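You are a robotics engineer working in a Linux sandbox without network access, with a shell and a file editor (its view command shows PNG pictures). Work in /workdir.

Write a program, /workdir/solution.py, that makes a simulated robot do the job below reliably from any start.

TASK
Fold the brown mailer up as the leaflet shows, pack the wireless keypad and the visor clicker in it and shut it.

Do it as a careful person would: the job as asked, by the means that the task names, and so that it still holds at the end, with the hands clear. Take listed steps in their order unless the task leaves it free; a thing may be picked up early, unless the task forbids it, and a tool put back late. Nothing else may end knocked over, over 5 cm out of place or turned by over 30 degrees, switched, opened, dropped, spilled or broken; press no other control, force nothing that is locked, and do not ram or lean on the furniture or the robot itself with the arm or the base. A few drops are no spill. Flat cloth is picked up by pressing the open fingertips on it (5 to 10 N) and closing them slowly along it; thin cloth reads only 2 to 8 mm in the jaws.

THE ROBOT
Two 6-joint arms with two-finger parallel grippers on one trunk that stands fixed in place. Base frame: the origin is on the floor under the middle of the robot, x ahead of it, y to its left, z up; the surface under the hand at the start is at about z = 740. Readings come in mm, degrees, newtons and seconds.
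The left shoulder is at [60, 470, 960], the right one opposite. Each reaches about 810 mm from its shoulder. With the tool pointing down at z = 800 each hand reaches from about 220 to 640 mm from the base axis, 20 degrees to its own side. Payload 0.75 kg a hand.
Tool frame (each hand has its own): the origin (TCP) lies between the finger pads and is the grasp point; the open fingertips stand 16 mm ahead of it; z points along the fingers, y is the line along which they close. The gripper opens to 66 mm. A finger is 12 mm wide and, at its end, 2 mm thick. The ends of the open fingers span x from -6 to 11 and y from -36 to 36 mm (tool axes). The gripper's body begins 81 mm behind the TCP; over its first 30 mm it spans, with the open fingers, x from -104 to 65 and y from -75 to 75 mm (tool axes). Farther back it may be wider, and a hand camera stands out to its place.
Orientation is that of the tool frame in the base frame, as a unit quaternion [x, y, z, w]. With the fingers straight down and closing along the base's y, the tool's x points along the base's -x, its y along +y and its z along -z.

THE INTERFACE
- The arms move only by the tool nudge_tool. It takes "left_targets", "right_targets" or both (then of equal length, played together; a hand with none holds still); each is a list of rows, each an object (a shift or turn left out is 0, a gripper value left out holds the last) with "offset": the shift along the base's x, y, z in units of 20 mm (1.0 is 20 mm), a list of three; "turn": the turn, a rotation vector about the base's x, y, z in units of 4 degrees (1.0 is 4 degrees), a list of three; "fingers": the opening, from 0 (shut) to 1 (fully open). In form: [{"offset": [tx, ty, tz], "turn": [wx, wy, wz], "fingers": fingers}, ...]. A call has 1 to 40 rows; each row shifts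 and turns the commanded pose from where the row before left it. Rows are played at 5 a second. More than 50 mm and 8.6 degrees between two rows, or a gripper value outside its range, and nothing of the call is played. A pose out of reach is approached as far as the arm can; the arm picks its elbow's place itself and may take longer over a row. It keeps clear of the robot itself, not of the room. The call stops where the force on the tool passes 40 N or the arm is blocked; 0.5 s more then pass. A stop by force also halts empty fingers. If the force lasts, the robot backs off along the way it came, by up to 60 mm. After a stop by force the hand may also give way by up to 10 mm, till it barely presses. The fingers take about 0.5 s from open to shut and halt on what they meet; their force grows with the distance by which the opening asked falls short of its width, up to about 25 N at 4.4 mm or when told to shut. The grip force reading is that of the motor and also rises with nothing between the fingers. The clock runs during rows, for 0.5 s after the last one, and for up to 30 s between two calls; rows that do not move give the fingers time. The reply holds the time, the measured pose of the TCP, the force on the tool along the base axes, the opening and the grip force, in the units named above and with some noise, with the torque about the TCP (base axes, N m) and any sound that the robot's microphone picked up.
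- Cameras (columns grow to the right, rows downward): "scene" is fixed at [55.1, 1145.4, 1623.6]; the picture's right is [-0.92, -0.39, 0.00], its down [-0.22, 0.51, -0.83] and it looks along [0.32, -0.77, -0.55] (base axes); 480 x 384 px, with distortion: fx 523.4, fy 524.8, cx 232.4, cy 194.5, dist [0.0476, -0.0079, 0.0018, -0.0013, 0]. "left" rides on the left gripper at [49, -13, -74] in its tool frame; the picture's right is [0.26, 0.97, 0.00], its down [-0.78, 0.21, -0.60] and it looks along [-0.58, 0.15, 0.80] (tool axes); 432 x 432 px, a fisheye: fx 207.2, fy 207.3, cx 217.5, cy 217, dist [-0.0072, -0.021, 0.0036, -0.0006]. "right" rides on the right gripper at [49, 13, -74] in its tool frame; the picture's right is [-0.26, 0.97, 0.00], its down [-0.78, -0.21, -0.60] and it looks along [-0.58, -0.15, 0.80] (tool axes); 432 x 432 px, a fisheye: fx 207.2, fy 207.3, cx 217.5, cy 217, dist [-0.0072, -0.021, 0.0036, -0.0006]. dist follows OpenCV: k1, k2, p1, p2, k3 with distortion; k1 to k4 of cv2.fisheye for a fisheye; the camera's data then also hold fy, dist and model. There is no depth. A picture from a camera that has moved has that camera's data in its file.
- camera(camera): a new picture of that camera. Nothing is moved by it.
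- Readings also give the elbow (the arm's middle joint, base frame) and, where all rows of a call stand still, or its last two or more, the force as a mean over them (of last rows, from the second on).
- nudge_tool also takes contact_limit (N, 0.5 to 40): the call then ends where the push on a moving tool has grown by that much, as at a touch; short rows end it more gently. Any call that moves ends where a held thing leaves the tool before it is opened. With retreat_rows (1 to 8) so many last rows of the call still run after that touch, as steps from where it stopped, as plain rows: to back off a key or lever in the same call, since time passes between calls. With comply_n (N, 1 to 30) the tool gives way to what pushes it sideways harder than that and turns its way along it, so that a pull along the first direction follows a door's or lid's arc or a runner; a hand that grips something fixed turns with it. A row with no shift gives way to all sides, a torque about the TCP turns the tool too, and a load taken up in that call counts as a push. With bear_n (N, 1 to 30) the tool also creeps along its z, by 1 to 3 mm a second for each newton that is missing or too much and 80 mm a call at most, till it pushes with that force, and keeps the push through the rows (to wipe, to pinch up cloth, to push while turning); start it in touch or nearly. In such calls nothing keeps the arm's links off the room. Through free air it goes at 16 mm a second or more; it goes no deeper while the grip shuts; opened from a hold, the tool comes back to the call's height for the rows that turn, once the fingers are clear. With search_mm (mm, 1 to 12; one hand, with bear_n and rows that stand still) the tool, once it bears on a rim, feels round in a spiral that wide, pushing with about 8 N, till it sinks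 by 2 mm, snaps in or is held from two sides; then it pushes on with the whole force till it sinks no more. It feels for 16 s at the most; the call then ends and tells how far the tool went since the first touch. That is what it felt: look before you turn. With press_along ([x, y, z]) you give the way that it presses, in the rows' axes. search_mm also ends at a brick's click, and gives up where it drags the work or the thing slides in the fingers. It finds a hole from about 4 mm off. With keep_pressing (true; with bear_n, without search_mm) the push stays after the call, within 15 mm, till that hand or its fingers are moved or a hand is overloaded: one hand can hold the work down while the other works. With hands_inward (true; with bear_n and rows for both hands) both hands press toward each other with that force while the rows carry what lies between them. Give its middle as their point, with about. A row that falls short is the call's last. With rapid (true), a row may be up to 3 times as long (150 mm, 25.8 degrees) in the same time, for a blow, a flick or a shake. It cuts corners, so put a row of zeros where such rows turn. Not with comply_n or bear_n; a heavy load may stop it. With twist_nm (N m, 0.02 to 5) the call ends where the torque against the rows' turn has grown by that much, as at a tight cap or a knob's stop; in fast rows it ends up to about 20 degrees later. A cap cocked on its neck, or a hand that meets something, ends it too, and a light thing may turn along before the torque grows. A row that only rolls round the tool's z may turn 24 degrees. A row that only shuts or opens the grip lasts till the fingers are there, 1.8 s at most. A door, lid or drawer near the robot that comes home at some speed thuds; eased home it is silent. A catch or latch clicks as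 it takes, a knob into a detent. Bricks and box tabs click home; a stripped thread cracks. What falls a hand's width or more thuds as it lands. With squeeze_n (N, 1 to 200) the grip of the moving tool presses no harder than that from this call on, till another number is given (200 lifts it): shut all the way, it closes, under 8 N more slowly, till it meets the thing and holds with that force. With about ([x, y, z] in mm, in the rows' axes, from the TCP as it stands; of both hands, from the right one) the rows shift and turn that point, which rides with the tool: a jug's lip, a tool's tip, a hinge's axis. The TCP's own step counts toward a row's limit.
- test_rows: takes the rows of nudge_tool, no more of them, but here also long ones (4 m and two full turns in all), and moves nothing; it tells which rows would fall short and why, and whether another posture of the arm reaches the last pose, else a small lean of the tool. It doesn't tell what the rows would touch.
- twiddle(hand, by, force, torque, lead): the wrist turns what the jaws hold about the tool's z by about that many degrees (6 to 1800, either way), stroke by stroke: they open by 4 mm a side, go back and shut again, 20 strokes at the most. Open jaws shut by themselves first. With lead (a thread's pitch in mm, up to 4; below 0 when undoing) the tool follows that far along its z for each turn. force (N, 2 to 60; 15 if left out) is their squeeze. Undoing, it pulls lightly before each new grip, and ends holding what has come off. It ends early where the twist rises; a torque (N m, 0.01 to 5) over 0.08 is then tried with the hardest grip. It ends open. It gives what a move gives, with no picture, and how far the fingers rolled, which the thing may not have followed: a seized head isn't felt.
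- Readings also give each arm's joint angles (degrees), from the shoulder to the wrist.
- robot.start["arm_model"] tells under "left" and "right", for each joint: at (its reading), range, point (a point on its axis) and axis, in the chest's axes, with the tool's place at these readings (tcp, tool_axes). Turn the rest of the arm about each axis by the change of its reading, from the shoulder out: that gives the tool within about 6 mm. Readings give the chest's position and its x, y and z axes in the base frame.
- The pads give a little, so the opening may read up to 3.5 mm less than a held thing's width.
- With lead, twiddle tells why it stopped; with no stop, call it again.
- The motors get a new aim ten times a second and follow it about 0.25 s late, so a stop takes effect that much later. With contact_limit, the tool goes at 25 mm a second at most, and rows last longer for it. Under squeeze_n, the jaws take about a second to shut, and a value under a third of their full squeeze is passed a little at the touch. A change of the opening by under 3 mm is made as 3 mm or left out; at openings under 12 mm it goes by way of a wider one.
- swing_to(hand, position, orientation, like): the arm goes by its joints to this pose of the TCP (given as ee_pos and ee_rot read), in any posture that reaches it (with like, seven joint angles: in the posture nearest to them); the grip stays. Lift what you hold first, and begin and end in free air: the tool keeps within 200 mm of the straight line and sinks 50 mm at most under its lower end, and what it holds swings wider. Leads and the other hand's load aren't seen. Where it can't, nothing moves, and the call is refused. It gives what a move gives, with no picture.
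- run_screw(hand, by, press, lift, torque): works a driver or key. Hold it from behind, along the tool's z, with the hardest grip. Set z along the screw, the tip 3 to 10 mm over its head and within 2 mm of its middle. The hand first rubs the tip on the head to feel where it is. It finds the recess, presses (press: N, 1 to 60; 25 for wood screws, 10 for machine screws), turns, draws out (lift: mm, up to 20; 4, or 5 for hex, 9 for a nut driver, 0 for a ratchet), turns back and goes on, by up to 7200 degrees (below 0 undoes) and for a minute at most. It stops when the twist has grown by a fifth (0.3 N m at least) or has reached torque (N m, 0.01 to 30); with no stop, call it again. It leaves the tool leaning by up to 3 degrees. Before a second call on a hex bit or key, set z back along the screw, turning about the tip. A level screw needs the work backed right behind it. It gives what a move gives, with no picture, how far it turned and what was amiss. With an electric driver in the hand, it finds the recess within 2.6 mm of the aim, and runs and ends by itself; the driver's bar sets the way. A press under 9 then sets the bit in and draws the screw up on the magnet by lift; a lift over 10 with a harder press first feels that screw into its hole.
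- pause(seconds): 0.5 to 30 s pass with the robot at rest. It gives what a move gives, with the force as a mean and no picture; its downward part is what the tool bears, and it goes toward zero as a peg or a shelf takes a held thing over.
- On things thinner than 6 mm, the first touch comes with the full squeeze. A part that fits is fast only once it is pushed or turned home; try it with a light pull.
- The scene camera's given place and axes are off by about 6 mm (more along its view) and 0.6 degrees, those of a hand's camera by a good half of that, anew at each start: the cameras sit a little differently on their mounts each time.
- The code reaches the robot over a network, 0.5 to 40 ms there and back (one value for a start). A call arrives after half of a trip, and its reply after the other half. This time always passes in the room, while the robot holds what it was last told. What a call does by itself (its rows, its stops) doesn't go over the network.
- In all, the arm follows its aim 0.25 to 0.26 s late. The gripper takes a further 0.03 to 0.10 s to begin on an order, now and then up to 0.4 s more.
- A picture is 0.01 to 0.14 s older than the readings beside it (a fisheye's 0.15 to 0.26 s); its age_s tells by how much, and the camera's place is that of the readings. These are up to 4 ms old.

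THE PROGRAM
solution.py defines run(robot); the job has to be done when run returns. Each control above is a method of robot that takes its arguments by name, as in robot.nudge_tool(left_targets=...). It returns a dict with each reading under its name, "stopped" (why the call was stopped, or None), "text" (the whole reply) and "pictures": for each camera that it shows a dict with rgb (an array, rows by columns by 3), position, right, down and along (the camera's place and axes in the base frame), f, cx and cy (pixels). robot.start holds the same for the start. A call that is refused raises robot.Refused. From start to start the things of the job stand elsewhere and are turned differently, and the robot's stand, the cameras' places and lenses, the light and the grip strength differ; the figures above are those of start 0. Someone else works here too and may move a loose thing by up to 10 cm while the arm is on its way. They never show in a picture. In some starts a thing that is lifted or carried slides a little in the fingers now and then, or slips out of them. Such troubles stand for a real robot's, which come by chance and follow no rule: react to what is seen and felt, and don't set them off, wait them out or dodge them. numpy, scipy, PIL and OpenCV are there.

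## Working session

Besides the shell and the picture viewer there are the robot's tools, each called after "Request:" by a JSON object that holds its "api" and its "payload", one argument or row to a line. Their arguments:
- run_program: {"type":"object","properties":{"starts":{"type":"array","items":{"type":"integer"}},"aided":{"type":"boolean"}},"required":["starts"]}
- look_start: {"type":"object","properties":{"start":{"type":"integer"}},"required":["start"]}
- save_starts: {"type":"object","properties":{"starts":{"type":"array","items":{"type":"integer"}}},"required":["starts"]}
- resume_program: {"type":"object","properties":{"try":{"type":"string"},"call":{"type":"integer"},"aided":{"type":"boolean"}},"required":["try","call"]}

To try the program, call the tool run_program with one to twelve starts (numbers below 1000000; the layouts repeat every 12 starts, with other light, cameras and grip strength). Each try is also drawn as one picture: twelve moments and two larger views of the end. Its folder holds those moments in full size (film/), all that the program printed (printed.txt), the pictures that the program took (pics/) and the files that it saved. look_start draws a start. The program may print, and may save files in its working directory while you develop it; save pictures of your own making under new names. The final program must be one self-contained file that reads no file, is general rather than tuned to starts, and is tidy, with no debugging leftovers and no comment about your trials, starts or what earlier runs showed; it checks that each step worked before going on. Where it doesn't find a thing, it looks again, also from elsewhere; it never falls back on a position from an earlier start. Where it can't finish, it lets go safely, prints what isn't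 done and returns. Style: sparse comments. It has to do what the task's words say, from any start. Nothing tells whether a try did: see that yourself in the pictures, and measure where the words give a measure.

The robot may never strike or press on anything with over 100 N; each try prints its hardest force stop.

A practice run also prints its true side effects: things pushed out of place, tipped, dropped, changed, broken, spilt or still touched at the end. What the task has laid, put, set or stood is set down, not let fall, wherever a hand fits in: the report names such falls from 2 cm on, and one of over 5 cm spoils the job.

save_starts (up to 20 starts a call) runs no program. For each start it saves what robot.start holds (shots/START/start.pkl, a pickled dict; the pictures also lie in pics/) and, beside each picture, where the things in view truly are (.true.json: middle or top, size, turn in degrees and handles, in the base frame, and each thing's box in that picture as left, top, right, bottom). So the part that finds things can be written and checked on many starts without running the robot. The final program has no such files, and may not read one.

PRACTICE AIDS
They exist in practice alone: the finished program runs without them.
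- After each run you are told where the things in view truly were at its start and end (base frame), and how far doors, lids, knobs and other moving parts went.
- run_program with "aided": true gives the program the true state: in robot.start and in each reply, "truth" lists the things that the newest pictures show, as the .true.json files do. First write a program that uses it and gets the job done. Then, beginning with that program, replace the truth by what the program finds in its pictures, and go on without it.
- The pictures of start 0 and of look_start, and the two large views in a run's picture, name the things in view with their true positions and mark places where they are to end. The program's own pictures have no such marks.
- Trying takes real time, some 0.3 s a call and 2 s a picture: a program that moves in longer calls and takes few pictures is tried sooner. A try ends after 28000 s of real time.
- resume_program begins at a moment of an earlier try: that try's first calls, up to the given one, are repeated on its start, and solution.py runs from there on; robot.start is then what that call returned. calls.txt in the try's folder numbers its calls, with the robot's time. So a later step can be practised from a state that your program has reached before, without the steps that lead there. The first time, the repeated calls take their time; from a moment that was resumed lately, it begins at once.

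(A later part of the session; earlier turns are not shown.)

```bash
cd /workdir; cat src/d_arms.py; cat dev/harness.py; cat dev/mk.py; cat dev/x.py
```

```text
# ---------------------------------------------------------------- the arms

STIFFNESS = np.array([2.8, 3.9, 5, 3, 3, 3])  # N m per degree
LAG = np.array([[-0.22, -0.1, -0.55, -0.05, -0.35, -0.25], [0.06, 0.8, 0.0, 0.2, 0.2, 0.15]])  # degrees, each way
SAG = np.array([[0, 0.29, 0, 0.8, 0, 0], [0, 0.13, 0, 0.42, 0, 0]])  # degrees per N m of weight, each way


class Arm:
    """One arm: its calibration, the pose that it is told and the lag of its joints."""

    SPREAD = np.array([3, 3, 3, 4, 4, 4, 8, 8, 6, 3.5, 3.5, 8, 0.35, 0.35, 0.35])

    def __init__(self, hand, reply):
        self.hand = hand
        self.error = np.zeros(15)  # joint zeros, shift of the foot, camera mount
        self.lag = LAG.copy()
        self.way = np.zeros(6)
        self.push = np.zeros(3)  # the force that the fingertips are to exert
        self.opening = 66.0
        self.load = []  # what it carries: solids with their poses in the tool's frame
        self.holding = False  # whether it is keeping the mailer down
        self.lost = False  # whether a stop has left the commanded pose in doubt
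        self.update(reply)
        self.told = self.read
        self.goal = self.q

    def update(self, reply):
        h = self.hand
        self.read = pose(reply[h + "_ee_pos"], Rotation.from_quat(reply[h + "_ee_rot"]).as_matrix())
        self.angles = np.delete(np.array(reply[h + "_joint angles"], float), 2)
        self.width = reply[h + "_grip_width"]
        self.force = np.array(reply.get(h + "_mean force", reply[h + "_ft_force"]), float)

    def corrected(self, read, angles, error):
        nominal, true = forward(self.hand, angles), forward(self.hand, angles + error[:6])
        return pose(read[:3, 3] + (true - nominal)[:3, 3] + error[6:9], true[:3, :3] @ nominal[:3, :3].T @ read[:3, :3])

    @property
    def T(self):
        return self.corrected(self.read, self.angles, self.error)

    @property
    def q(self):
        found = self.postures(self.T)
        return min(found, key=lambda q: np.abs(q - self.angles).sum()) if found else self.angles

    @property
    def target(self):
        return self.pose_at(self.goal)

    def pose_at(self, q):
        return shifted(forward(self.hand, q + self.error[:6]), self.error[6:9])

    def postures(self, T):
        return [q - self.error[:6] for q in postures(self.hand, shifted(T, -self.error[6:9]))]

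    def solve(self, T, margin=2.0):
        """The joint readings for a true pose, with the wrist bent down and clear of its singularity."""
        for q in self.postures(T)[:1]:
            if q[4] > 8 + margin and np.all(q > Q_LOW + margin) and np.all(q < Q_HIGH - margin):
                return q
        return None

    def stiffness(self):
        """Newtons per millimetre at the fingertips."""
        T, points, axes = chain(self.hand, self.goal)
        levers = np.cross(axes, at(T, TIP) - points)
        return inv(np.radians(levers.T / STIFFNESS) @ levers / 1000 + 0.3 * np.eye(3))

    def lead(self, q, way):
        T, points, axes = chain(self.hand, q)
        masses = ((0.9, 1, points[1:3].mean(0)), (0.8, 2, points[3]), (0.2, 3, points[4]), (0.8, 5, at(T, (0, 0, -110))))
        weight = sum(9.81e-3 * kg * np.cross(points - p, axes)[:, 2] * (np.arange(6) <= last) for kg, last, p in masses)
        lag = self.lag + SAG * weight
        load = np.cross(axes, at(T, TIP) - points) @ self.push / 1000 / STIFFNESS
        told = q + load + np.where(way == 0, lag.mean(0), np.where(way < 0, lag[0], lag[1]))
        return forward(self.hand, np.clip(told, Q_LOW + 0.5, Q_HIGH - 0.5))


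def rows_between(A, B):
    return int(max(norm(B[:3, 3] - A[:3, 3]) / 48, norm(turn_of(B @ inv(A))) / 8.3)) + 1


class Hands:
    """Moves both arms in true coordinates."""

    def __init__(self, robot):
        self.robot, self.reply, self.clicks = robot, robot.start, 0
        self.arms = {h: Arm(h, robot.start) for h in HANDS}

    def __getitem__(self, hand):
        return self.arms[hand]

    def take(self, reply):
        self.reply = reply
        self.clicks += reply["text"].count("click")
        for arm in self.arms.values():
            arm.update(reply)

    def swing(self, hand, q):
        arm = self[hand]
        T = arm.lead(q, np.zeros(6))
        try:
            self.take(self.robot.swing_to(hand=hand, position=T[:3, 3].tolist(), like=np.insert(q, 2, 0).tolist(),
                                          orientation=Rotation.from_matrix(T[:3, :3]).as_quat().tolist()))
        except self.robot.Refused:
            return False
        arm.told, arm.goal, arm.way, arm.lost = T, q, np.zeros(6), False
        return True

    def send(self, told, still=0, openings=(), **options):
        """Plays lists of commanded poses, going on where card slipping off a finger has ended a call."""
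        first, count = 0, max(map(len, told.values()))
        for _ in range(8):
            rows, owners, now = {h: [] for h in told}, [], {h: self[h].told for h in told}
            for i in range(first, count):
                to = {h: path[min(i, len(path) - 1)] for h, path in told.items()}
                n = max(rows_between(now[h], to[h]) for h in told)
                for h in told:
                    self[h].opening = float(openings[h][i]) if h in openings else self[h].opening
                    rows[h] += n * [{"offset": ((to[h] - now[h])[:3, 3] / (20 * n)).tolist(),
                                     "turn": (turn_of(to[h] @ inv(now[h])) / (4 * n)).tolist(),
                                     "fingers": self[h].opening / 66}]
                now, owners = to, owners + n * [i]
            ended = self.play({h: rows[h] + still * [{"fingers": self[h].opening / 66}] for h in told}, options)
            if ended is None:
                for h in told:
                    self[h].told = now[h]
                return self.ease()
            first = owners[min(ended, len(owners) - 1)]
        raise Trouble("the hands keep being stopped")

    def play(self, rows, options):
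        """Returns the number of the row in which the rows ended early, if they did."""
        for i in range(0, max(map(len, rows.values())), 40):
            before = {h: self[h].read for h in HANDS}
            self.take(self.robot.nudge_tool(**{h + "_targets": r[i:i + 40] for h, r in rows.items()}, **options))
            if "out of reach" in self.reply["text"] or self.reply["stopped"] and "left the tool" not in self.reply["text"]:
                self.lose_track()
            if self.reply["stopped"]:
                for h in HANDS:
                    self.take_up(h, None if h in rows else before[h])
                row = re.search(r"in row (\d+)", self.reply["text"])
                return i + (int(row[1]) - 1 if row else 39)
        return None

    def take_up(self, hand, before):
        """A stop sets both commanded poses to the measured ones; an idle hand is put back as it was."""
        arm = self[hand]
        arm.lost = True
        if before is None:
            push, arm.push = arm.push, np.zeros(3)
            arm.told, arm.push = arm.lead(arm.q, np.zeros(6)), push
        elif arm.push.any():
            step = {"offset": ((arm.told - before)[:3, 3] / 60).tolist(), "turn": (turn_of(arm.told @ inv(before)) / 12).tolist()}
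            self.take(self.robot.nudge_tool(**{hand + "_targets": 3 * [step]}))

    def lose_track(self):
        for arm in self.arms.values():
            arm.goal, arm.way, arm.push, arm.holding, arm.lost = arm.q, np.zeros(6), np.zeros(3), False, True
            arm.told = arm.lead(arm.goal, arm.way)
        raise Trouble("a hand is blocked")

    def ease(self):
        """A press grows as it lasts; this keeps a holding hand's well under the force that stops the robot."""
        for h, arm in self.arms.items():
            if arm.holding and norm(arm.force) > 31 and arm.push[2] < -9:
                arm.push = arm.push + min(norm(arm.force) - 27, 8) / 1.3 * UP
                self.send({h: [arm.lead(arm.goal, arm.way)]})

    def wait(self, seconds):
        for _ in range(int(np.ceil(seconds / 4))):
            self.take(self.robot.pause(seconds=min(seconds, 4)))
            if self.reply["stopped"]:
                self.lose_track()
            self.ease()

    def run(self, paths, still=0, pushes=(), **options):
        """Follows lists of joint readings, leading each joint by its friction. Pushes are forces along the way."""
        told = {}
        for h, path in paths.items():
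            arm, told[h] = self[h], []
            last = arm.goal
            for i, q in enumerate(path):
                arm.push = pushes[h][i] if h in pushes else arm.push
                moved = np.abs(q - last) > 0.08
                arm.way = np.where(moved, np.sign(q - last), arm.way)
                last = np.where(moved, q, last)
                told[h].append(arm.lead(q, arm.way))
            arm.goal = path[-1]
        self.send(told, still, **options)

    def joint_path(self, hand, poses):
        path = [self[hand].solve(T, 0.5) for T in poses]
        if any(q is None for q in path):
            raise Trouble(f"the {hand} arm cannot reach")
        return path

    def line(self, hand, T, step=15.0, start=None):
        A = self[hand].target if start is None else start
        n = int(max(norm((T - A)[:3, 3]) / step, norm(turn_of(T @ inv(A))) / min(6.0, step))) + 1
        return [between(A, T, (i + 1) / n) for i in range(n)]

    def follow(self, hand, poses, still=0, **options):
        self.run({hand: self.joint_path(hand, poses)}, still, **options)

    def move(self, hand, T, step=15.0, still=0, **options):
        self.follow(hand, self.line(hand, T, step), still, **options)

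    def arc(self, hand, q, start=None):
        start = self[hand].goal if start is None else start
        n = int(np.max(np.abs(q - start) * (1.8, 1.8, 1.8, 1, 1, 1)) / 7) + 1
        return [start + (q - start) * (i + 1) / n for i in range(n)]

    def miss(self, hand):
        return norm(at(self[hand].T, TIP) - at(self[hand].target, TIP))

    def settle(self, hand, within=1.0, tries=5):
        """Works the friction out of a hand that is in free air."""
        arm = self[hand]
        for _ in range(tries):
            if norm(arm.force) > 25:
                raise Trouble(f"the {hand} hand meets something")
            if self.miss(hand) < within or norm(arm.force) > 19:
                break
            miss = arm.goal - arm.q
            for j in np.flatnonzero(arm.way):
                k = int(arm.way[j] > 0)
                arm.lag[k, j] += np.clip(0.8 * miss[j], -0.7, 0.7) * (j not in (3, 5))
            arm.lag = np.clip(arm.lag, LAG - 1.2, LAG + 1.2)
            arm.way = np.where(np.abs(miss) > (0.05, 0.06, 0.07, 0.3, 0.15, 0.5), np.sign(miss), 0)
            self.send({hand: [arm.lead(arm.goal, arm.way)]}, 1)
        arm.way = np.zeros(6)
        self.send({hand: [arm.lead(arm.goal, arm.way)]})

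    def touch(self, hand, way=-UP, most=16):
        """Creeps on till the fingertips are held back. Returns whether they were."""
        arm, start = self[hand], self[hand].target
        for step in range(2, most + 1, 2):
            self.follow(hand, [shifted(start, step * way)])
            if (at(arm.target, TIP) - at(arm.T, TIP)) @ way > 2.8:
                return True
        return False

    def press(self, hand, newtons, holding=False):
        """Bears down where the hand is now."""
        arm = self[hand]
        arm.goal, arm.way, arm.push, arm.holding = arm.q, np.array([0, np.sign(newtons), 0, 0, 0, 0]), -newtons * UP, holding
        self.send({hand: [between(arm.told, arm.lead(arm.goal, arm.way), t) for t in (0.5, 1)]}, 1)

    def grip(self, hand, opening, **options):
        self[hand].opening = opening
        self.send({hand: [self[hand].told]}, 3, **options)
        return self[hand].width

    def look(self, camera):
        view = View(self.robot.camera(camera=camera)["pictures"][camera])
        view.camera = camera
        if camera in HANDS:
            arm = self[camera]
            view.read, view.angles = arm.read, arm.angles
            view.T = self.camera_pose(view, arm.error)
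        return view

    def camera_pose(self, view, error):
        tool = self[view.camera].corrected(view.read, view.angles, error)
        return tool @ inv(view.read) @ view.given @ small(error[9:])
# ---- dev harness
import os, pickle, threading, time, sys, builtins, traceback
np.set_printoptions(precision=1, suppress=True, linewidth=200)
ODDS = 30
LOG = None
def print(*a, loud=False, **k):
    if LOG is None or loud: builtins.print(*a, **k)
    if LOG is not None: builtins.print(*a, file=LOG, flush=True, **k)
class Spy:
    """wraps the robot: watchdog, call count, truth, picture log"""
    def __init__(s, robot):
        s.r = robot; s.start = robot.start; s.Refused = robot.Refused; s.n = 0; s.truth = {}; s.t = time.time(); s.log = []; s.last = robot.start; s.odd = 0
        s.note(robot.start)
        def dog():
            while True:
                time.sleep(5)
                if time.time() - s.t > 400: builtins.print('WATCHDOG', flush=True); os._exit(3)
        threading.Thread(target=dog, daemon=True).start()
    def note(s, r):
        for t in r.get('truth', []) or []: s.truth[t['name'].replace('brown mailer ', '')] = dict(t, call=s.n)
    def __getattr__(s, name):
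        def f(**kw):
            try: r = getattr(s.r, name)(**kw)
            except s.Refused as e: print(f'  [{s.n}] REFUSED', str(e)[:200]); raise
            s.n += 1; s.t = time.time(); s.note(r); assert s.n < 6000
            if name != 'camera' and name != 'test_rows':
                s.last = r
                with open('forces.txt', 'a') as g: g.write(f"{s.n} {r['time']:.0f} {name[:5]} {''.join(h[0] for h in HANDS if h + '_targets' in kw)} " + ' | '.join(f"{np.array(r[h + '_ee_pos'])} F {np.array(r[h + '_ft_force'])} {norm(r[h + '_ft_force']):.0f} w {r[h + '_grip_width']}" for h in HANDS) + ' ' + '>'.join(f.name for f in traceback.extract_stack()[-6:-1]) + '\n')
                odd = [l for l in r['text'].split('\n') if l.split(':')[0].replace(' ', '_') not in KNOWN and 'joints allow' not in l and 'stops so far' not in l]
                if odd: print(f'  [{s.n}] ODD', '; '.join(odd)[:170]); s.odd += bool(r['stopped']); assert s.odd < ODDS, 'too odd'
            return r
        return f
    def M(s):
        m = s.truth['brown mailer']; return on_table(*m['centre'][:2], m['yaw'])
    def angles(s, since=-99):
        return {SHORT(k): t['now'] for k, t in s.truth.items() if 'now' in t and t['call'] > since}
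    def brief(s):
        if 'brown mailer' not in s.truth: return ''
        m = s.truth['brown mailer']
        now = {'box': f"{m['centre'][0]:.0f},{m['centre'][1]:.0f},{m['yaw']:.0f}", **{ABBR(SHORT(k)): round(t['now']) for k, t in sorted(s.truth.items()) if 'now' in t}}
        old = s.__dict__.get('shown', {}); s.shown = now
        return (f"TILT {m['tilt']} " if m.get('tilt') else '') + ' '.join(f'{k}={v}' for k, v in now.items() if v != old.get(k, 0))
def SHORT(k): return k.replace(' wall top', ' top').replace(' wall', '').replace('lid wing', 'wing').replace(' flap', '')
def ABBR(k): return k.replace('left ', 'L').replace('right ', 'R').replace('front ear', 'fe').replace('back ear', 'be')
KNOWN = {'time', 'chest_position', 'chest_axes', 'head_pan,_tilt'} | {h + '_' + k for h in HANDS for k in ('ee_pos', 'ee_rot', 'ft_force', 'moment', 'grip_width', 'finger_force', 'joint_angles', 'elbow', 'mean_force')}
def state(W, h, tip=TIP):
    a = W.hands[h]; Mi = inv(W.frame)
    return f"{h[0]} tip {at(Mi @ a.T, tip)} aim {at(Mi @ a.target, tip)} F {Mi[:3,:3] @ a.force} w {a.width}"
def caller(depth=2): return sys._getframe(depth).f_code.co_name
class Dev(Job):
    G = None; TRUE = False
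    def keep(self, V, tag, **kw):
        R = self.hands.robot; aided = 'brown mailer' in R.truth
        if self.G is None and aided: self.G = self.M @ inv(R.M())
        rec = dict(tag=tag, n=R.n, views=[(v.camera, v.n, v.T) for v in V], M=self.M, angles=dict(self.angles), worker=self.worker, true=R.angles(V[0].n - 1), stale=R.angles(), trueM=self.G @ R.M() if aided else None,
                   arms={h: (self.hands[h].q, self.hands[h].width, self.hands[h].error) for h in HANDS}, items={k: R.truth[k] for k in ('wireless keypad', 'visor clicker') if k in R.truth}, G=self.G, **kw)
        with open('sees.pkl', 'ab') as f: pickle.dump(rec, f)
        return rec
    def views(self, *a):
        V = super().views(*a); self.seen = V
        return V
    def failed(self, e):
        print('   ^ at', self.hands.robot.n, [f.name for f in traceback.extract_tb(e.__traceback__)][1:])
        self.fails = getattr(self, 'fails', 0) + 1; assert self.fails < 14, 'too many failures'
        self.snap('failed', ('left', 'right', 'scene'))
    def snap(self, tag, cams=None):
        H = self.hands; V = [H.look(c) for c in cams or (self.worker, 'scene')]
        for v in V:
            if v.camera == 'scene' and self.scene is not None: v.T = self.scene
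        self.keep(V, tag, free=()); print(f'[{H.robot.n}] {tag}:', H.robot.brief(), '|', state(self, self.worker)); mark(self)
    def see(self, *free, **kw):
        R = self.hands.robot; before = self.M, dict(self.angles); err = None
        try: super().see(*free, **kw)
        except Trouble as e:
            if 'to be seen' not in str(e): raise
            err = e
        now = self.M, self.angles; self.M, self.angles = before
        rec = self.keep(self.seen, caller(), free=[self.named(n) for n in free], kw=kw, got=now, share=self.share, contents=dict(self.contents), obstacles={k: v[1] for k, v in self.obstacles.items()}); self.M, self.angles = now
        off = {k: a for k, a in rec['true'].items() if abs(self.angles.get(k, 0) - a) > (13 if k.split()[-1] in ('top', 'inner', 'ear') else 5)}
        D = np.eye(4) if rec['trueM'] is None else inv(rec['trueM']) @ self.M
        print(f'[{R.n}] {caller()}:', R.brief(), '| saw', ' '.join(f'{ABBR(self.named(n))}={self.angle(n):.0f}' for n in free), f'{self.share:.2f}',
              'OFF ' + ' '.join(f'{ABBR(k)}={self.angles.get(k, 0):.0f}/{a:.0f}' for k, a in off.items()) if off else '', f'FIT {D[:2,3]} {heading(D[:,0]):.1f}' if norm(D[:2,3]) > 3.5 or abs(heading(D[:,0])) > 1.7 else '')
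        if rec['trueM'] is not None:
            assert R.truth['brown mailer'].get('tilt', 0) < 40, 'box tipped'
            bad = {k: a for k, a in off.items() if abs(self.angles.get(k, 0) - a) > 22}
            if self.TRUE and (bad or err or norm(D[:2, 3]) > 9): print('  CORRECTED'); self.angles.update(rec['true']); self.M = rec['trueM']; err = None
        mark(self)
        if err: raise err
    def see_blank(self):
        super().see_blank(); R = self.hands.robot
        if 'brown mailer' in R.truth: self.G = self.M @ inv(R.M())
def mark(W, name=None):
    R = W.hands.robot; n = R.n + W.base; os.makedirs('m', exist_ok=True)
    d = {k: v for k, v in W.__dict__.items() if k not in ('hands', 'obstacles', 'seen', 'base')}
    pickle.dump(dict(arms={h: {k: v for k, v in W.hands[h].__dict__.items() if k != 'load'} for h in HANDS}, n=n, world=d, obstacles={k: v[1] for k, v in W.obstacles.items()}, truth=R.truth, clicks=W.hands.clicks), open(f'm/{n}.pkl', 'wb'))
    if name: print(f'MARK {name} call {n} t {R.last["time"]:.0f} cpu {time.process_time():.0f}')
_look = Hands.look
def look(self, camera):
    v = _look(self, camera); v.n = self.robot.n; return v
Hands.look = look
def begin(robot, path=None, quiet=True, cls=None):
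    global LOG
    if quiet: LOG = open('log.txt', 'w')
    R = Spy(robot); H = Hands(R); W = (cls or Dev)(H); W.base = 0
    import re; W.start = int((re.findall(r'start(\d+)', os.getcwd()) or [-1])[-1]); print(os.getcwd())
    if path:
        C = pickle.load(open(path, 'rb')); W.base = C['n']; W.__dict__.update(C['world']); H.clicks = C['clicks']
        for h in HANDS: H[h].__dict__.update(C['arms'][h]); H[h].lag = np.clip(H[h].lag, LAG - 1.2, LAG + 1.2)
        W.obstacles = {k: (BLOCKS.get(k, ROUND_LEAFLET), T) for k, T in C['obstacles'].items()}
        R.truth = {k: dict(t, call=-9) for k, t in C['truth'].items()}; R.n = W.base; W.base = 0
    return R, H, W
def play(W, first=0, last=99):
    R = W.hands.robot
    for k, step in enumerate(W.steps()):
        if first <= k <= last:
            try: ok = W.attempt(*step)
            except Exception as e:
                print(traceback.format_exc()[-900:]); print(f'CRASH {e!r} in', [f.name for f in traceback.extract_tb(e.__traceback__)][1:], loud=True); ok = False
            if not ok: print(f'FAILED step {k} {step[0]} at call {R.n + W.base} t {R.last["time"]:.0f}', loud=True); return False
            mark(W, str(k))
    print(f'done, t {R.last["time"]:.0f} cpu {time.process_time():.0f} stops {R.odd} retries {getattr(W, "fails", 0)}', loud=True); return True
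def inbox(W, name):
    R = W.hands.robot; t = R.truth[{'clicker': 'visor clicker', 'keypad': 'wireless keypad'}[name]]
    return at(inv(R.M()), t['centre']), round(wrap(t['yaw'] - R.truth['brown mailer']['yaw'])), t.get('tilt'), t['call']
import sys,glob
s=''.join(open(f).read() for f in sorted(glob.glob('/workdir/src/*.py')))
open('/workdir/dev/lib.py','w').write(s)
if len(sys.argv)>1: s+='\n'+open('/workdir/dev/harness.py').read()+'\n'+open(sys.argv[1]).read()
open('/workdir/solution.py','w').write(s)
compile(s,'solution.py','exec')
def run(robot):
    R,H,W=begin(robot)
    play(W)
```

```bash
cd /workdir; ls runs | tail -30 | tr '\n' ' '; d=$(ls -d runs/080_start123*); grep -n "" $d/log.txt | sed -n '/MARK 8/,$p' | cut -c1-220 | head -70; grep -h -E "^draw|^aside" runs/07[6-9]*/log.txt runs/080*/log.txt | head -40
```

```text
076_start102 076_start103 076_start105 076_start106 077_start102 078_start103 079_start108 079_start109 079_start110 079_start111 079_start112 079_start113 079_start114 079_start115 079_start116 079_start117 079_start118 079_start119 080_start120 080_start121 080_start122 080_start123 080_start124 080_start125 080_start126 080_start127 080_start128 080_start129 080_start130 080_start131 80:MARK 8 call 742 t 1251 cpu 66
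81:draw clicker [-70.7  70.7   0. ]
82:item clicker [ 670.1  117.3 -145.1] 0.96
83:Trying to pack the clicker: the left hand does not feel what it is to press
84:   ^ at 761 ['pack', 'put_in', 'pick', 'draw_near', 'bear']
85:[764] failed:  | l tip [150.8 314.9  11.2] aim [152.1 311.2   8.7] F [-0.3  2.7  1.9] w 0.0
86:[770] recover:  | saw  0.66  
87:[778] recover:  | saw  0.69  
88:[782] see_inside:  | saw  0.66  
89:item clicker [ 440.6 -120.4   17.4] 0.39
90:[788] see_inside:  | saw  0.58  
91:item clicker [ 415.6 -118.7  -81.8] 0.47
92:[793] see_inside:  | saw  0.58  
93:item clicker [ 417.1 -113.6  -84.4] 0.45
94:[798] see_inside:  | saw  0.59  
95:item clicker [ 418.2 -125.2  -82.2] 0.45
96:item clicker [662.4  50.3 217.1] 0.95
97:Trying to pack the clicker: the left hand has no room
98:   ^ at 802 ['pack', 'put_in', 'pick', 'draw_near', 'choose']
99:[805] failed:  | l tip [189.9 244.7 145.7] aim [189.1 242.9 145.1] F [ 5.  -8.1  0.1] w 65.9
100:[811] recover:  | saw  0.66  
101:[818] recover:  | saw  0.68  
102:[822] see_inside:  | saw  0.66  
103:item clicker [437.9 -93.1  12.5] 0.39
104:[828] see_inside:  | saw  0.58  
105:item clicker [ 415.7 -113.8  -81.9] 0.46
106:[833] see_inside:  | saw  0.60  
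107:item clicker [ 417.2 -112.5  -82.3] 0.46
108:[838] see_inside:  | saw  0.62  
109:item clicker [ 417.2 -123.4  -82.3] 0.47
110:item clicker [ 662.    51.  -142.9] 0.96
111:  choose left (62, 25, -25) 6.9
112:draw clicker [-99.  99.   0.]
113:item clicker [604.2  52.8 300.4] 0.32
114:item clicker [ 661.9   50.9 -142.6] 0.96
115:item clicker [ 663.6   49.3 -142.7] 0.95
116:Trying to pack the clicker: the left hand has no room
117:   ^ at 865 ['pack', 'put_in', 'pick', 'draw_near', 'choose']
118:[868] failed:  | l tip [178.5 212.7  73.2] aim [177.3 211.9  74. ] F [ 1.1 -1.4 -1.4] w 65.7
119:[874] recover:  | saw  0.67  
120:[881] recover:  | saw  0.68  
121:[885] see_inside:  | saw  0.65  
122:item clicker [262.1 -84.5 -98.3] 0.38
123:[891] see_inside:  | saw  0.58  
124:item clicker [ 417.2 -120.9  -83.3] 0.46
125:[896] see_inside:  | saw  0.60  
126:item clicker [ 417.7 -113.   -81.1] 0.46
127:[901] see_inside:  | saw  0.60  
128:item clicker [ 417.8 -125.8  -83.5] 0.47
129:item clicker [ 661.    51.8 -143.1] 0.95
130:  choose left (54, 25, 0) 25.0
131:draw clicker [-99.  99.   0.]
132:item clicker [ 663.3   49.4 -143.6] 0.92
133:item clicker [ 663.4   50.1 -142.5] 0.96
134:Trying to pack the clicker: the left hand has no room
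135:   ^ at 929 ['pack', 'put_in', 'pick', 'draw_near', 'choose']
136:[932] failed:  | l tip [178.2 212.1  75.5] aim [178.6 210.1  74. ] F [-3.5  5.7 -0.8] w 65.6
137:[938] recover:  | saw  0.71  
138:[945] recover:  | saw  0.68  
139:[949] see_inside:  | saw  0.66  
140:item clicker [ 442.9 -129.8   17.1] 0.38
141:[955] see_inside:  | saw  0.56  
142:item clicker [ 415.6 -121.2  -83.8] 0.48
143:[960] see_inside:  | saw  0.58  
144:item clicker [ 417.2 -111.9  -80.8] 0.45
145:[965] see_inside:  | saw  0.59  
146:item clicker [ 417.9 -124.9  -82.5] 0.47
147:item clicker [ 661.3   51.5 -142.6] 0.96
148:  choose left (54, 25, 0) 25.0
149:draw clicker [-99.  99.   0.]
aside keypad (554, -248, 0) (0, 0, 0)
aside keypad (554, -236, 0) (0, 0, 0)
aside keypad (554, -236, 0) (0, 0, 0)
aside clicker (434, 256, 60) (180, 0, 0)
aside keypad (542, -308, 150) (0, 0, 0)
aside keypad (506, -344, 90) (0, 0, 0)
aside keypad (338, -308, 60) (0, 0, 0)
aside keypad (542, -344, 0) (0, 0, 0)
draw clicker [-173.9  -46.6    0. ]
draw keypad [40.  0.  0.]
aside keypad (338, -308, 60) (0, 0, 0)
draw clicker [-84.9  84.9   0. ]
draw clicker [-70.7  70.7   0. ]
aside keypad (554, -248, 0) (0, 0, 0)
aside keypad (554, -236, 0) (0, 0, 0)
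aside keypad (554, -236, 0) (0, 0, 0)
aside clicker (434, 256, 60) (180, 0, 0)
aside keypad (542, -308, 150) (0, 0, 0)
aside keypad (578, -188, 90) (0, 0, 0)
aside keypad (506, -344, 90) (0, 0, 0)
aside keypad (338, -308, 60) (0, 0, 0)
aside keypad (554, -248, 0) (0, 0, 0)
aside keypad (542, -344, 0) (0, 0, 0)
draw clicker [-173.9  -46.6    0. ]
draw keypad [40.  0.  0.]
aside keypad (338, -308, 60) (0, 0, 0)
draw clicker [-84.9  84.9   0. ]
draw clicker [-70.7  70.7   0. ]
draw clicker [-99.  99.   0.]
draw clicker [-99.  99.   0.]
draw clicker [-99.  99.   0.]
draw clicker [-99.  99.   0.]
draw clicker [-99.  99.   0.]
aside keypad (554, -248, 0) (0, 0, 0)
aside keypad (554, -236, 0) (0, 0, 0)
aside keypad (554, -236, 0) (0, 0, 0)
aside clicker (482, 208, 0) (0, 0, 0)
aside keypad (542, -308, 150) (0, 0, 0)
aside keypad (578, -188, 90) (0, 0, 0)
aside keypad (506, -344, 90) (0, 0, 0)
```

```bash
cd /workdir; cat src/i_find.py; cat src/a_geom.py | sed -n 1,195p
```

```text
# ------------------------------------------------ finding things on the table

CELL = 4.0
GRID_X, GRID_Y = np.arange(40, 1100, CELL), np.arange(-720, 900, CELL)
GRID = np.stack(np.meshgrid(GRID_X, GRID_Y, [TABLE], indexing="ij"), -1)[:, :, 0]
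LEAFLET = Solid((0, -210, 210, -97, 97), (265, -210, 210, -3, 3), step=20.0)
ROUND_LEAFLET = Solid((0, -218, 218, -105, 105), (273, -218, 218, -9, 9), step=20.0)

# Size, and the print on the top face as patches of (x, y, width, length, grey).
ITEMS = {"clicker": ((40, 72, 17), [(0, 0, 39, 71, 0.25), (0, 21.5, 27, 12.5, 0.9), (0, 5, 27, 12.5, 0.9), (0, -23, 27, 5, 0.63)]),
         "keypad": ((46, 114, 18), [(0, 0, 46, 114, 1.0), (0, 45.5, 30, 5, 0.75), (0, -39, 35, 12, 0.22), (0, -39, 22, 5.5, 0.7)]
                    + [(x, y, *key) for x in (-12.5, 0, 12.5) for y in (26.7, 11.7, -3.3, -18.3) for key in ((10, 11, 0.22), (4.5, 6.5, 0.75))])}
LEAST_LIKENESS = 0.73
MIDDLE_OF_KEYS = {"clicker": 13.25, "keypad": 4.2}


def from_above(view, layer, points, dark=0.36):
    """A layer of a picture at points in the room, and where the picture shows them."""
    pixels = view.project(points)
    steep = unit(view.T[:3, 3] - points)[..., 2] > 0.3
    return view.sample(layer, pixels), view.inside(pixels, 6) & steep & (view.sample(view.light, pixels) > dark * view.white)


def patch(x, y, radius, cell, z=0.0):
    steps = np.arange(-radius, radius + 0.1, cell)
    return np.stack(np.meshgrid(x + steps, y + steps, [TABLE + z], indexing="ij"), -1)[:, :, 0]


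def correlate(image, kernel):
    return cv2.filter2D(image.astype(np.float32), -1, kernel.astype(np.float32), borderType=cv2.BORDER_CONSTANT)


def middle_value(layers, seen):
    """The median over the pictures that show each point, and how many do."""
    count = np.sum(seen, 0)
    ranked = np.sort(np.where(seen, layers, 1e6), 0)
    low, high = [np.take_along_axis(ranked, np.maximum(k, 0)[None], 0)[0] for k in ((count - 1) // 2, count // 2)]
    return (low + high) / 2 * (count > 0), count


def guess_blank(view):
    """The place at which the flat blank best covers what is brown in a picture."""
    warm, seen = from_above(view, view.warm, GRID[::2, ::2])
    brown = np.where(seen, np.clip((warm - np.percentile(warm[seen], 30)) / 0.06 - 1, -1, 1), 0)
    best = (-np.inf, None)
    for yaw in range(-180, 180, 5):
        shape = np.zeros((81, 81), np.uint8)
        for _, _, _, outline in PANELS.values():
            cv2.fillConvexPoly(shape, (outline @ rot(2, yaw)[:2, :2].T / (2 * CELL) + 40.5)[:, ::-1].astype(int), 1)
        kernel = 1.7 * shape - 0.7 * cv2.dilate(shape, np.ones((7, 7)))
        score = correlate(brown, kernel) * (norm(GRID[::2, ::2, :2], axis=2) < 650)
        i, j = np.unravel_index(score.argmax(), score.shape)
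        best = max(best, (score[i, j] / np.abs(kernel).sum(), (GRID_X[2 * i], GRID_Y[2 * j], yaw)))
    return best


def off_blank(M, points):
    """How far points lie outside the flat blank."""
    xy = at(inv(M), points)[..., :2]
    return -np.max([depth_in(outline, xy) for _, _, _, outline in PANELS.values()], 0)


def find_table(views, M):
    """The outline of the table top, and the place of the leaflet that takes a bite out of it."""
    away, tints, seens = off_blank(M, GRID), [], []
    for view in views:
        tint, seen = from_above(view, np.log(view.smooth + 5) @ np.float32([1, -1.5, 0.5]), GRID)
        ring = seen & (away > 12) & (away < 60)
        if ring.sum() > 200:
            tints.append(tint - np.median(tint[ring]))
            seens.append(seen)
    tint, count = middle_value(tints, seens)
    free = cv2.morphologyEx(((np.abs(tint) < 0.026) & (count > 0)).astype(np.uint8), cv2.MORPH_OPEN, np.ones((5, 5)))
    labels = cv2.connectedComponents(free)[1]
    free = np.isin(labels, labels[(away < 30) & (labels > 0)])
    corners = GRID[free][:, :2]
    outline = corners[ConvexHull(corners).vertices]
    free |= away < 10
    bite = ~free & (depth_in(outline, GRID[..., :2]) > 12)
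    best, window = (-np.inf, None), patch(0, 0, 260, CELL)
    for yaw in np.arange(-180, 0, 1.5):
        out = (np.abs(window @ rot(2, yaw))[..., :2] - LEAFLET.high[:2]).max(-1)
        score = correlate(bite, out < 0) + correlate(free, np.where(out < 0, -1.0, out < 20))
        i, j = np.unravel_index(score.argmax(), score.shape)
        best = max(best, (score[i, j], (GRID_X[i], GRID_Y[j], yaw)))
    return outline, on_table(*best[1])


def weigh(view, table, things, middle):
    """Marks in a half-size picture what must be card and what cannot be. The robot is dark, and counts as neither."""
    pixels = np.stack(np.meshgrid(*[np.arange(0, n, 2) for n in view.light.shape[::-1]]), -1)
    eye, rays = view.T[:3, 3], view.rays(pixels)
    ground = eye + rays * (TABLE - eye[2]) / np.minimum(rays[..., 2:], -1e-6)
    brown = np.clip((view.warm[::2, ::2] - view.neutral - 0.06) / 0.025, -1, 1)
    lit = cv2.erode(np.uint8(view.light > 0.36 * view.white), np.ones((3, 3)))[::2, ::2]
    view.evidence = np.where(brown > 0, depth_in(table, ground[..., :2]) > 0, lit) * brown * view.inside(pixels)
    view.evidence *= min(norm(middle - eye) / view.focus[0] / 1.4, 1.2) ** 2  # a view from close by is not to outweigh the others
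    for solid, T in things:
        hidden = cv2.fillConvexPoly(np.zeros(brown.shape), cv2.convexHull(np.int32(view.project(at(T, solid.points)) / 2)), 1)
        view.evidence[(hidden > 0) & ((brown > 0) | (solid is not ROUND_LEAFLET))] = 0


def printed(name, xy, blur):
    """The grey of an item's top face, and of the table round it."""
    grey = np.full(xy.shape[:-1], 0.6)
    for x, y, w, h, tone in ITEMS[name][1]:
        share = np.clip(0.5 - (np.abs(xy - (x, y)) - (w / 2, h / 2)) / (2 * blur), 0, 1).prod(-1)
        grey += share * (tone - grey)
    return grey


def likeness(name, view, place, cell=1.5):
    """How well a picture shows an item's print at a place (x, y, yaw, height), whatever shadows lie on it."""
    P = np.stack(np.meshgrid(*[np.arange(2 - n / 2, n / 2 - 1.9, cell) for n in ITEMS[name][0][:2]], [place[3]]), -1)[:, :, 0]
    light, seen = from_above(view, view.light, at(on_table(*place[:3]), P), 0)
    a, b = [gaussian_filter(grey, 1 / cell) / gaussian_filter(grey, 17 / cell) for grey in (light + 5, printed(name, P[..., :2], 1.5))]
    return np.corrcoef(a.ravel(), b.ravel())[0, 1] if seen.all() and light.std() > 1 else 0.0


def seek_item(name, views, points):
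    """The best matches for an item, either way round, in a grid of points at the height of its top."""
    cell, (w, h, _) = points[1, 0, 0] - points[0, 0, 0], ITEMS[name][0]
    layers, seens = zip(*[from_above(view, view.light / view.white, points, 0.12) for view in views])
    light, count = middle_value(layers, seens)
    found, window = [], patch(0, 0, 72, cell)
    for yaw in range(-180, 180, 8):
        xy = (window @ rot(2, yaw))[..., :2]
        mask = (np.abs(xy) < (w / 2 + 6, h / 2 + 6)).all(-1)
        kernel = printed(name, xy, cell)
        kernel = unit(((kernel - kernel[mask].mean()) * mask).ravel()).reshape(mask.shape)
        spread = correlate(light ** 2, mask) - correlate(light, mask) ** 2 / mask.sum()
        score = correlate(light, kernel) / np.sqrt(np.abs(spread) + 1e-3 * mask.sum()) * (count > 0)
        i, j = np.unravel_index(score.argmax(), score.shape)
        found.append((score[i, j], (*points[i, j, :2], yaw)))
    best = max(found)[1]
    return [best] + [max(f for f in found if low < abs(wrap(f[1][2] - best[2])) <= low + 90)[1] for low in (40, 130)]


def find_item(name, views, around=None, radius=150, raised=0.0):
    """An item's place (x, y, yaw) on the table, or None."""
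    z = ITEMS[name][0][2] + raised

    def fitted(first):
        scores = np.array([likeness(name, view, (*first, z), 3) for view in views])
        best = [views[k] for k in np.argsort(-scores)[:3] if scores[k] >= min(0.8 * scores.max(), scores.max())]
        fit = minimize(lambda x: -np.mean([likeness(name, view, (*x, z)) for view in best]), first, method="Nelder-Mead",
                       options={"initial_simplex": first + 3 * np.tri(4, 3, -1), "xatol": 0.2, "fatol": 0.002})
        return -fit.fun, tuple(fit.x)

    score, place = max(map(fitted, seek_item(name, views, GRID + z * UP if around is None else patch(*around[:2], radius, 2.5, z))))
    turned = (*at(on_table(*place), (0, 2 * MIDDLE_OF_KEYS[name], 0))[:2], place[2] + 180)
    score, place = max((score, place), fitted(turned))
    print('item', name, np.array(place), round(score, 2))  # DEV
    return place if score > LEAST_LIKENESS else None
import re
from collections import Counter
from itertools import product

import cv2
import numpy as np
from numpy.linalg import inv, norm
from scipy.ndimage import gaussian_filter, map_coordinates
from scipy.optimize import least_squares, minimize
from scipy.spatial import ConvexHull
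from scipy.spatial.transform import Rotation

TABLE = 740.0
HANDS = ("left", "right")
SIDE = {"left": -1, "right": 1}
OTHER = {"left": "right", "right": "left"}
UP = np.array([0.0, 0.0, 1.0])


class Trouble(Exception):
    """A step that could not be done."""


# ---------------------------------------------------------------- geometry

def pose(p=(0, 0, 0), R=np.eye(3)):
    T = np.eye(4)
    T[:3, :3], T[:3, 3] = R, p
    return T


def unit(v):
    v = np.asarray(v, float)
    return v / (norm(v, axis=-1, keepdims=True) + 1e-12)


def sin(deg):
    return np.sin(np.radians(deg))


def cos(deg):
    return np.cos(np.radians(deg))


def heading(v):
    return np.degrees(np.arctan2(v[1], v[0]))


def wrap(deg):
    return (deg + 180) % 360 - 180


def rot(axis, deg):
    R, i, j = np.eye(3), (axis + 1) % 3, (axis + 2) % 3
    R[i, i] = R[j, j] = cos(deg)
    R[j, i], R[i, j] = sin(deg), -sin(deg)
    return R


def turn(vector):
    return cv2.Rodrigues(np.radians(np.asarray(vector, float)))[0]


def turn_of(R):
    return Rotation.from_matrix(R[:3, :3]).as_rotvec(degrees=True)


def aim(z, y):
    z, y = unit(z), np.asarray(y, float)
    y = unit(y - z * (y @ z))
    return np.array([np.cross(y, z), y, z]).T


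def at(T, points):
    return np.asarray(points, float) @ T[:3, :3].T + T[:3, 3]


def small(x):
    return pose(x[:3], turn(x[3:6]))


def on_table(x, y, yaw):
    return pose((x, y, TABLE), rot(2, yaw))


def shifted(T, v):
    return pose(T[:3, 3] + v, T[:3, :3])


def between(A, B, t):
    R = turn(t * turn_of(B[:3, :3] @ A[:3, :3].T)) @ A[:3, :3]
    return pose(A[:3, 3] + t * (B[:3, 3] - A[:3, 3]), R)


DOWN = aim((0, 0, -1), (0, 1, 0))


# -------------------------------------------------------------- kinematics

Q_LOW = np.array([-175.0, -104, 2, -175, -105, -175])
Q_HIGH = np.array([175.0, 70, 178, 175, 126, 175])
FLANGE = aim((1, 0, 0), (0, 1, 0))
UPPER_ARM = np.hypot(60, 300)


def shoulder(hand):
    return np.array([60.0, -470.0 * SIDE[hand], 960.0])


def chain(hand, q):
    """The tool's pose, and a point and the axis of each joint."""
    s, p, R = SIDE[hand], shoulder(hand), np.eye(3)
    links = ((2, s, q[0], (0, 0, 0)), (1, 1, q[1], (60, 0, 300)), (1, 1, q[2] - 90, (200, 0, 0)),
             (0, s, q[3], (100, 0, 0)), (1, 1, q[4], (105, 0, 0)), (0, s, q[5], (95, 0, 0)))
    points, axes = [], []
    for axis, sign, angle, link in links:
        points.append(p)
        axes.append(sign * R[:, axis])
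        R = R @ rot(axis, sign * angle)
        p = p + R @ link
    return pose(p, R @ FLANGE), np.array(points), np.array(axes)


def forward(hand, q):
    return chain(hand, q)[0]


def postures(hand, T):
    """Both wrist postures that give this pose, whatever the joints' ranges."""
    s, w = SIDE[hand], T[:3, 3] - 200 * T[:3, 2] - shoulder(hand)
    r, d = np.hypot(w[0], w[1]), norm(w)
    if not 20 < d < UPPER_ARM + 299.9:
        return []
    lean = 90 - heading((r, w[2])) - np.degrees(np.arccos((UPPER_ARM ** 2 + d * d - 9e4) / (2 * UPPER_ARM * d)))
    q2 = lean - heading((300, 60))
    dip = heading((r - UPPER_ARM * sin(lean), UPPER_ARM * cos(lean) - w[2]))
    R = (rot(2, heading(w)) @ rot(1, dip)).T @ T[:3, :3] @ FLANGE.T
    bend = np.degrees(np.arccos(np.clip(R[0, 0], -1, 1)))
    return [np.array([s * heading(w), q2, dip + 90 - q2, s * heading((-k * R[2, 0], k * R[1, 0])), k * bend,
                      s * heading((k * R[0, 2], k * R[0, 1]))]) for k in (1, -1)]


# ----------------------------------------------------------------- cameras

class View:
    """One picture with its lens and its place."""

    def __init__(self, picture):
        self.rgb = np.asarray(picture["rgb"])
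        self.lens = picture
        self.fisheye = picture.get("model") == "fisheye"
        self.dist = np.array(picture.get("dist", np.zeros(5)), float)
        self.focus = np.array([picture["f"], picture.get("fy", picture["f"])])
        self.centre = np.array([picture["cx"], picture["cy"]])
        u, _, v = np.linalg.svd(np.array([picture["right"], picture["down"], picture["along"]], float).T)
        self.given = pose(picture["position"], u @ v)
        self.T = self.given
        self.smooth = gaussian_filter(self.rgb.astype(np.float32), (0.6, 0.6, 0))
        self.light = self.smooth.mean(2)
        self.white = np.percentile(self.light, 85)
        self.warm = (self.smooth[..., 0] - self.smooth[..., 2]) / (3 * self.light + 0.1 * self.white)
        self.neutral = np.clip(np.percentile(self.warm[self.light > 0.5 * self.white], 25), -0.04, 0.06)

    def project(self, points, T=None):
        T = self.T if T is None else T
        Q, d = (np.asarray(points, float) - T[:3, 3]) @ T[:3, :3], self.dist
        if self.fisheye:
            r = np.hypot(Q[..., 0], Q[..., 1]) + 1e-9
            a = np.minimum(np.arctan2(r, Q[..., 2]), 1.7)
            b = a * a
            xy = Q[..., :2] * (a * (1 + b * (d[0] + b * (d[1] + b * (d[2] + b * d[3])))) / r)[..., None]
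        else:
            x, y = np.moveaxis(np.clip(Q[..., :2] / np.maximum(Q[..., 2:], 1), -1.2, 1.2), -1, 0)
            b = x * x + y * y
            k = 1 + b * (d[0] + b * (d[1] + b * d[4]))
            xy = np.stack([x * k + 2 * d[2] * x * y + d[3] * (b + 2 * x * x),
                           y * k + d[2] * (b + 2 * y * y) + 2 * d[3] * x * y], -1)
        return xy * self.focus + self.centre

    def rays(self, pixels, T=None):
        T = self.T if T is None else T
        want = (np.asarray(pixels, float) - self.centre) / self.focus
        xy = want.copy()
        for _ in range(7):
            r = norm(xy, axis=-1, keepdims=True) + 1e-9
            D = np.concatenate([xy * np.sin(r) / r, np.cos(r)] if self.fisheye else [xy, np.ones_like(r)], -1)
            xy += want - (self.project(100 * D, np.eye(4)) - self.centre) / self.focus
        return unit(D) @ T[:3, :3].T

    def inside(self, pixels, border=3):
        ok = np.all((pixels > border) & (pixels < np.array(self.light.shape[::-1]) - 1 - border), -1)
        return ok & (norm(pixels - self.centre, axis=-1) < 218 - border) if self.fisheye else ok

    def sample(self, layer, pixels):
        return map_coordinates(layer, [pixels[..., 1], pixels[..., 0]], order=1, mode="nearest")
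```

```bash
cd /workdir; for s in 121 122 130; do echo == $s; grep -E "^(draw|item clicker|  choose left)" runs/080_start$s/log.txt | tail -8; grep draw_near runs/080_start$s/forces.txt | tail -6 | cut -d'|' -f1 | cut -c1-110; done; echo; grep draw_near runs/080_start123/forces.txt | awk '$1>905 && $1<930' | cut -d'|' -f1 | cut -c1-110; cat dev/t25.py; cat src/b_model.py | sed -n 30,85p
```

```text
== 121
  choose left (30, 0, -25) 17.4
draw clicker [-173.9  -46.6    0. ]
item clicker [700.6 195.9 -21.7] 0.93
item clicker [533.8 147.2 -20.3] 0.97
item clicker [ 399.2   -6.8 -179.3] 0.97
item clicker [ 361.4   -6.2 -176.5] 0.89
draw keypad [40.  0.  0.]
  choose left (-35, 63, -24, -45) 3.9
775 1276 nudge l [686.9 191.8 771.5] F [-11.4   5.    8.8] 15 w 0.0 
777 1282 nudge l [520.1 141.9 774.3] F [-5.1  3.9  0.8] 6 w 0.0 
846 1389 nudge r [340.7 203.1 960.2] F [ 2.9 -2.1 -0.8] 4 w 65.9 
848 1392 nudge r [340.7 203.  960.2] F [ 2.1 -0.8 -0.9] 2 w 65.9 
== 122
draw clicker [-84.9  84.9   0. ]
item clicker [702.3 199.6 -58. ] 0.89
item clicker [622.4 270.9 -79.9] 0.92
item clicker [620.2 270.3 -79.4] 0.94
item clicker [ 397.1   -0.6 -182.1] 0.97
item clicker [357.9  -1.6 179.1] 0.91
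  choose left ((0, 0), 25, 14, 193) 5.3
  choose left (-35, 63, -24, -45) 3.9
762 1330 nudge l [690.6 191.7 778. ] F [-9.1  3.1  2.2] 10 w 0.0 
764 1335 nudge l [607.4 277.6 777.5] F [-1.9  0.9  0. ] 2 w 0.0 
== 130
  choose left (8, 0, 20) 1.4
draw clicker [-30.  52.   0.]
item clicker [675.8 209.1 -94. ] 0.96
item clicker [647.3 258.5 -94.3] 0.96
item clicker [ 395.3   -7.2 -180.6] 0.96
item clicker [362.6  -7.1 177.7] 0.92
  choose left ((0, 0), 25, 14, 193) 4.9
  choose left (-35, 63, -18, -45) 3.8
989 1591 nudge l [661.1 222.3 773.2] F [ 2.4 -0.6  8.2] 9 w 0.0 
991 1594 nudge l [629.1 273.  773.3] F [-5.2  1.2  0.2] 5 w 0.0 

921 1481 nudge l [640.   74.7 769.9] F [ 9.  -3.1  8.6] 13 w 0.0 
923 1486 nudge l [543.9 172.8 769.7] F [ 1.5 -0.5 -0.3] 2 w 0.0 
# t25.py RUN first last : sheet of all pictures between two calls
import sys;sys.path.insert(0,'/workdir/dev')
from vis import *
d='/workdir/runs/'+sys.argv[1];a,b=int(sys.argv[2]),int(sys.argv[3]);F=files(d)
sheet([(Image.open(F[n]+'.png').convert('RGB'),f'{n} '+F[n].split('_')[-1]) for n in sorted(F) if a<=n<=b][:12],int(sys.argv[4]) if len(sys.argv)>4 else 4,400)
                ("top", hand + " outer", 149.3, [(149.3, -53.7), (156.3, -53.7), (156.3, 53.7), (149.3, 53.7)]),
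                ("inner", hand + " top", 156.3, [(156.3, -53.7), (215, -51.7), (215, 51.7), (156.3, 53.7)]),
                ("wing", "lid", 77, wing)):
            panels[hand + " " + name] = (parent, (s * x, 0), (s, 0), [(s * a, b) for a, b in outline[::s]])
    return {name: (parent, np.array([*crease, CARD / 2]), np.array([*way, 0.0]), np.array(outline, float))
            for name, (parent, crease, way, outline) in panels.items()}


PANELS = blank()
CREASES = [name for name in PANELS if name != "floor"]


def unfold(M, angles):
    """For each panel, the transform from the flat blank to where it is now."""
    frames = {"floor": M}
    for name in CREASES:
        parent, crease, way, _ = PANELS[name]
        R = turn(np.cross(way, UP) * angles.get(name, 0.0))
        frames[name] = frames[parent] @ pose(crease - R @ crease, R)
    return frames


LABEL = np.array([(-62, 131.5), (-62, 211.5), (62, 211.5), (62, 131.5)])  # white, on the lid's outer face; a hole in the brown


def rim_samples(step=5.0):
    """Points along each panel's outline and the label's: the panel, the point, the outward normal, and if it is the label's."""
    rows = []
    for k, outline in [*enumerate(panel[3] for panel in PANELS.values()), (list(PANELS).index("lid"), LABEL)]:
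        for a, b in zip(outline, np.roll(outline, -1, 0)):
            n, out = int(norm(b - a) / step), unit((b[1] - a[1], a[0] - b[0]))
            rows += [(k, *(a + (b - a) * (i + 0.5) / n), CARD / 2, *out, 0, outline is LABEL) for i in range(n)]
    rows = np.array(rows)
    return rows[:, 0].astype(int), rows[:, 1:4], rows[:, 4:7], rows[:, 7] > 0


RIM_PANEL, RIM_POINT, RIM_OUT, ON_LABEL = rim_samples()


def depth_in(outline, xy):
    """How far points lie inside a convex outline."""
    edge = np.roll(outline, -1, 0) - outline
    out = unit(edge[:, ::-1] * (1, -1))
    return ((outline * out).sum(1) - xy @ out.T).min(-1)


def cast(frames, eye, rays, grow=0.0):
    """For each ray, the distance to the first panel that it meets, and that panel's number."""
    best, which = np.full(len(rays), np.inf), np.full(len(rays), -1)
    for k, name in enumerate(PANELS):
        F = frames[name]
        o, d = (eye - F[:3, 3]) @ F[:3, :3], rays @ F[:3, :3]
        t = (CARD / 2 - o[2]) / np.where(np.abs(d[:, 2]) < 1e-6, 1e-6, d[:, 2])
        hit = (t > 0) & (t < best) & (depth_in(PANELS[name][3], o[:2] + t[:, None] * d[:, :2]) > -grow)
        best[hit], which[hit] = t[hit], k
    return best, which
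```

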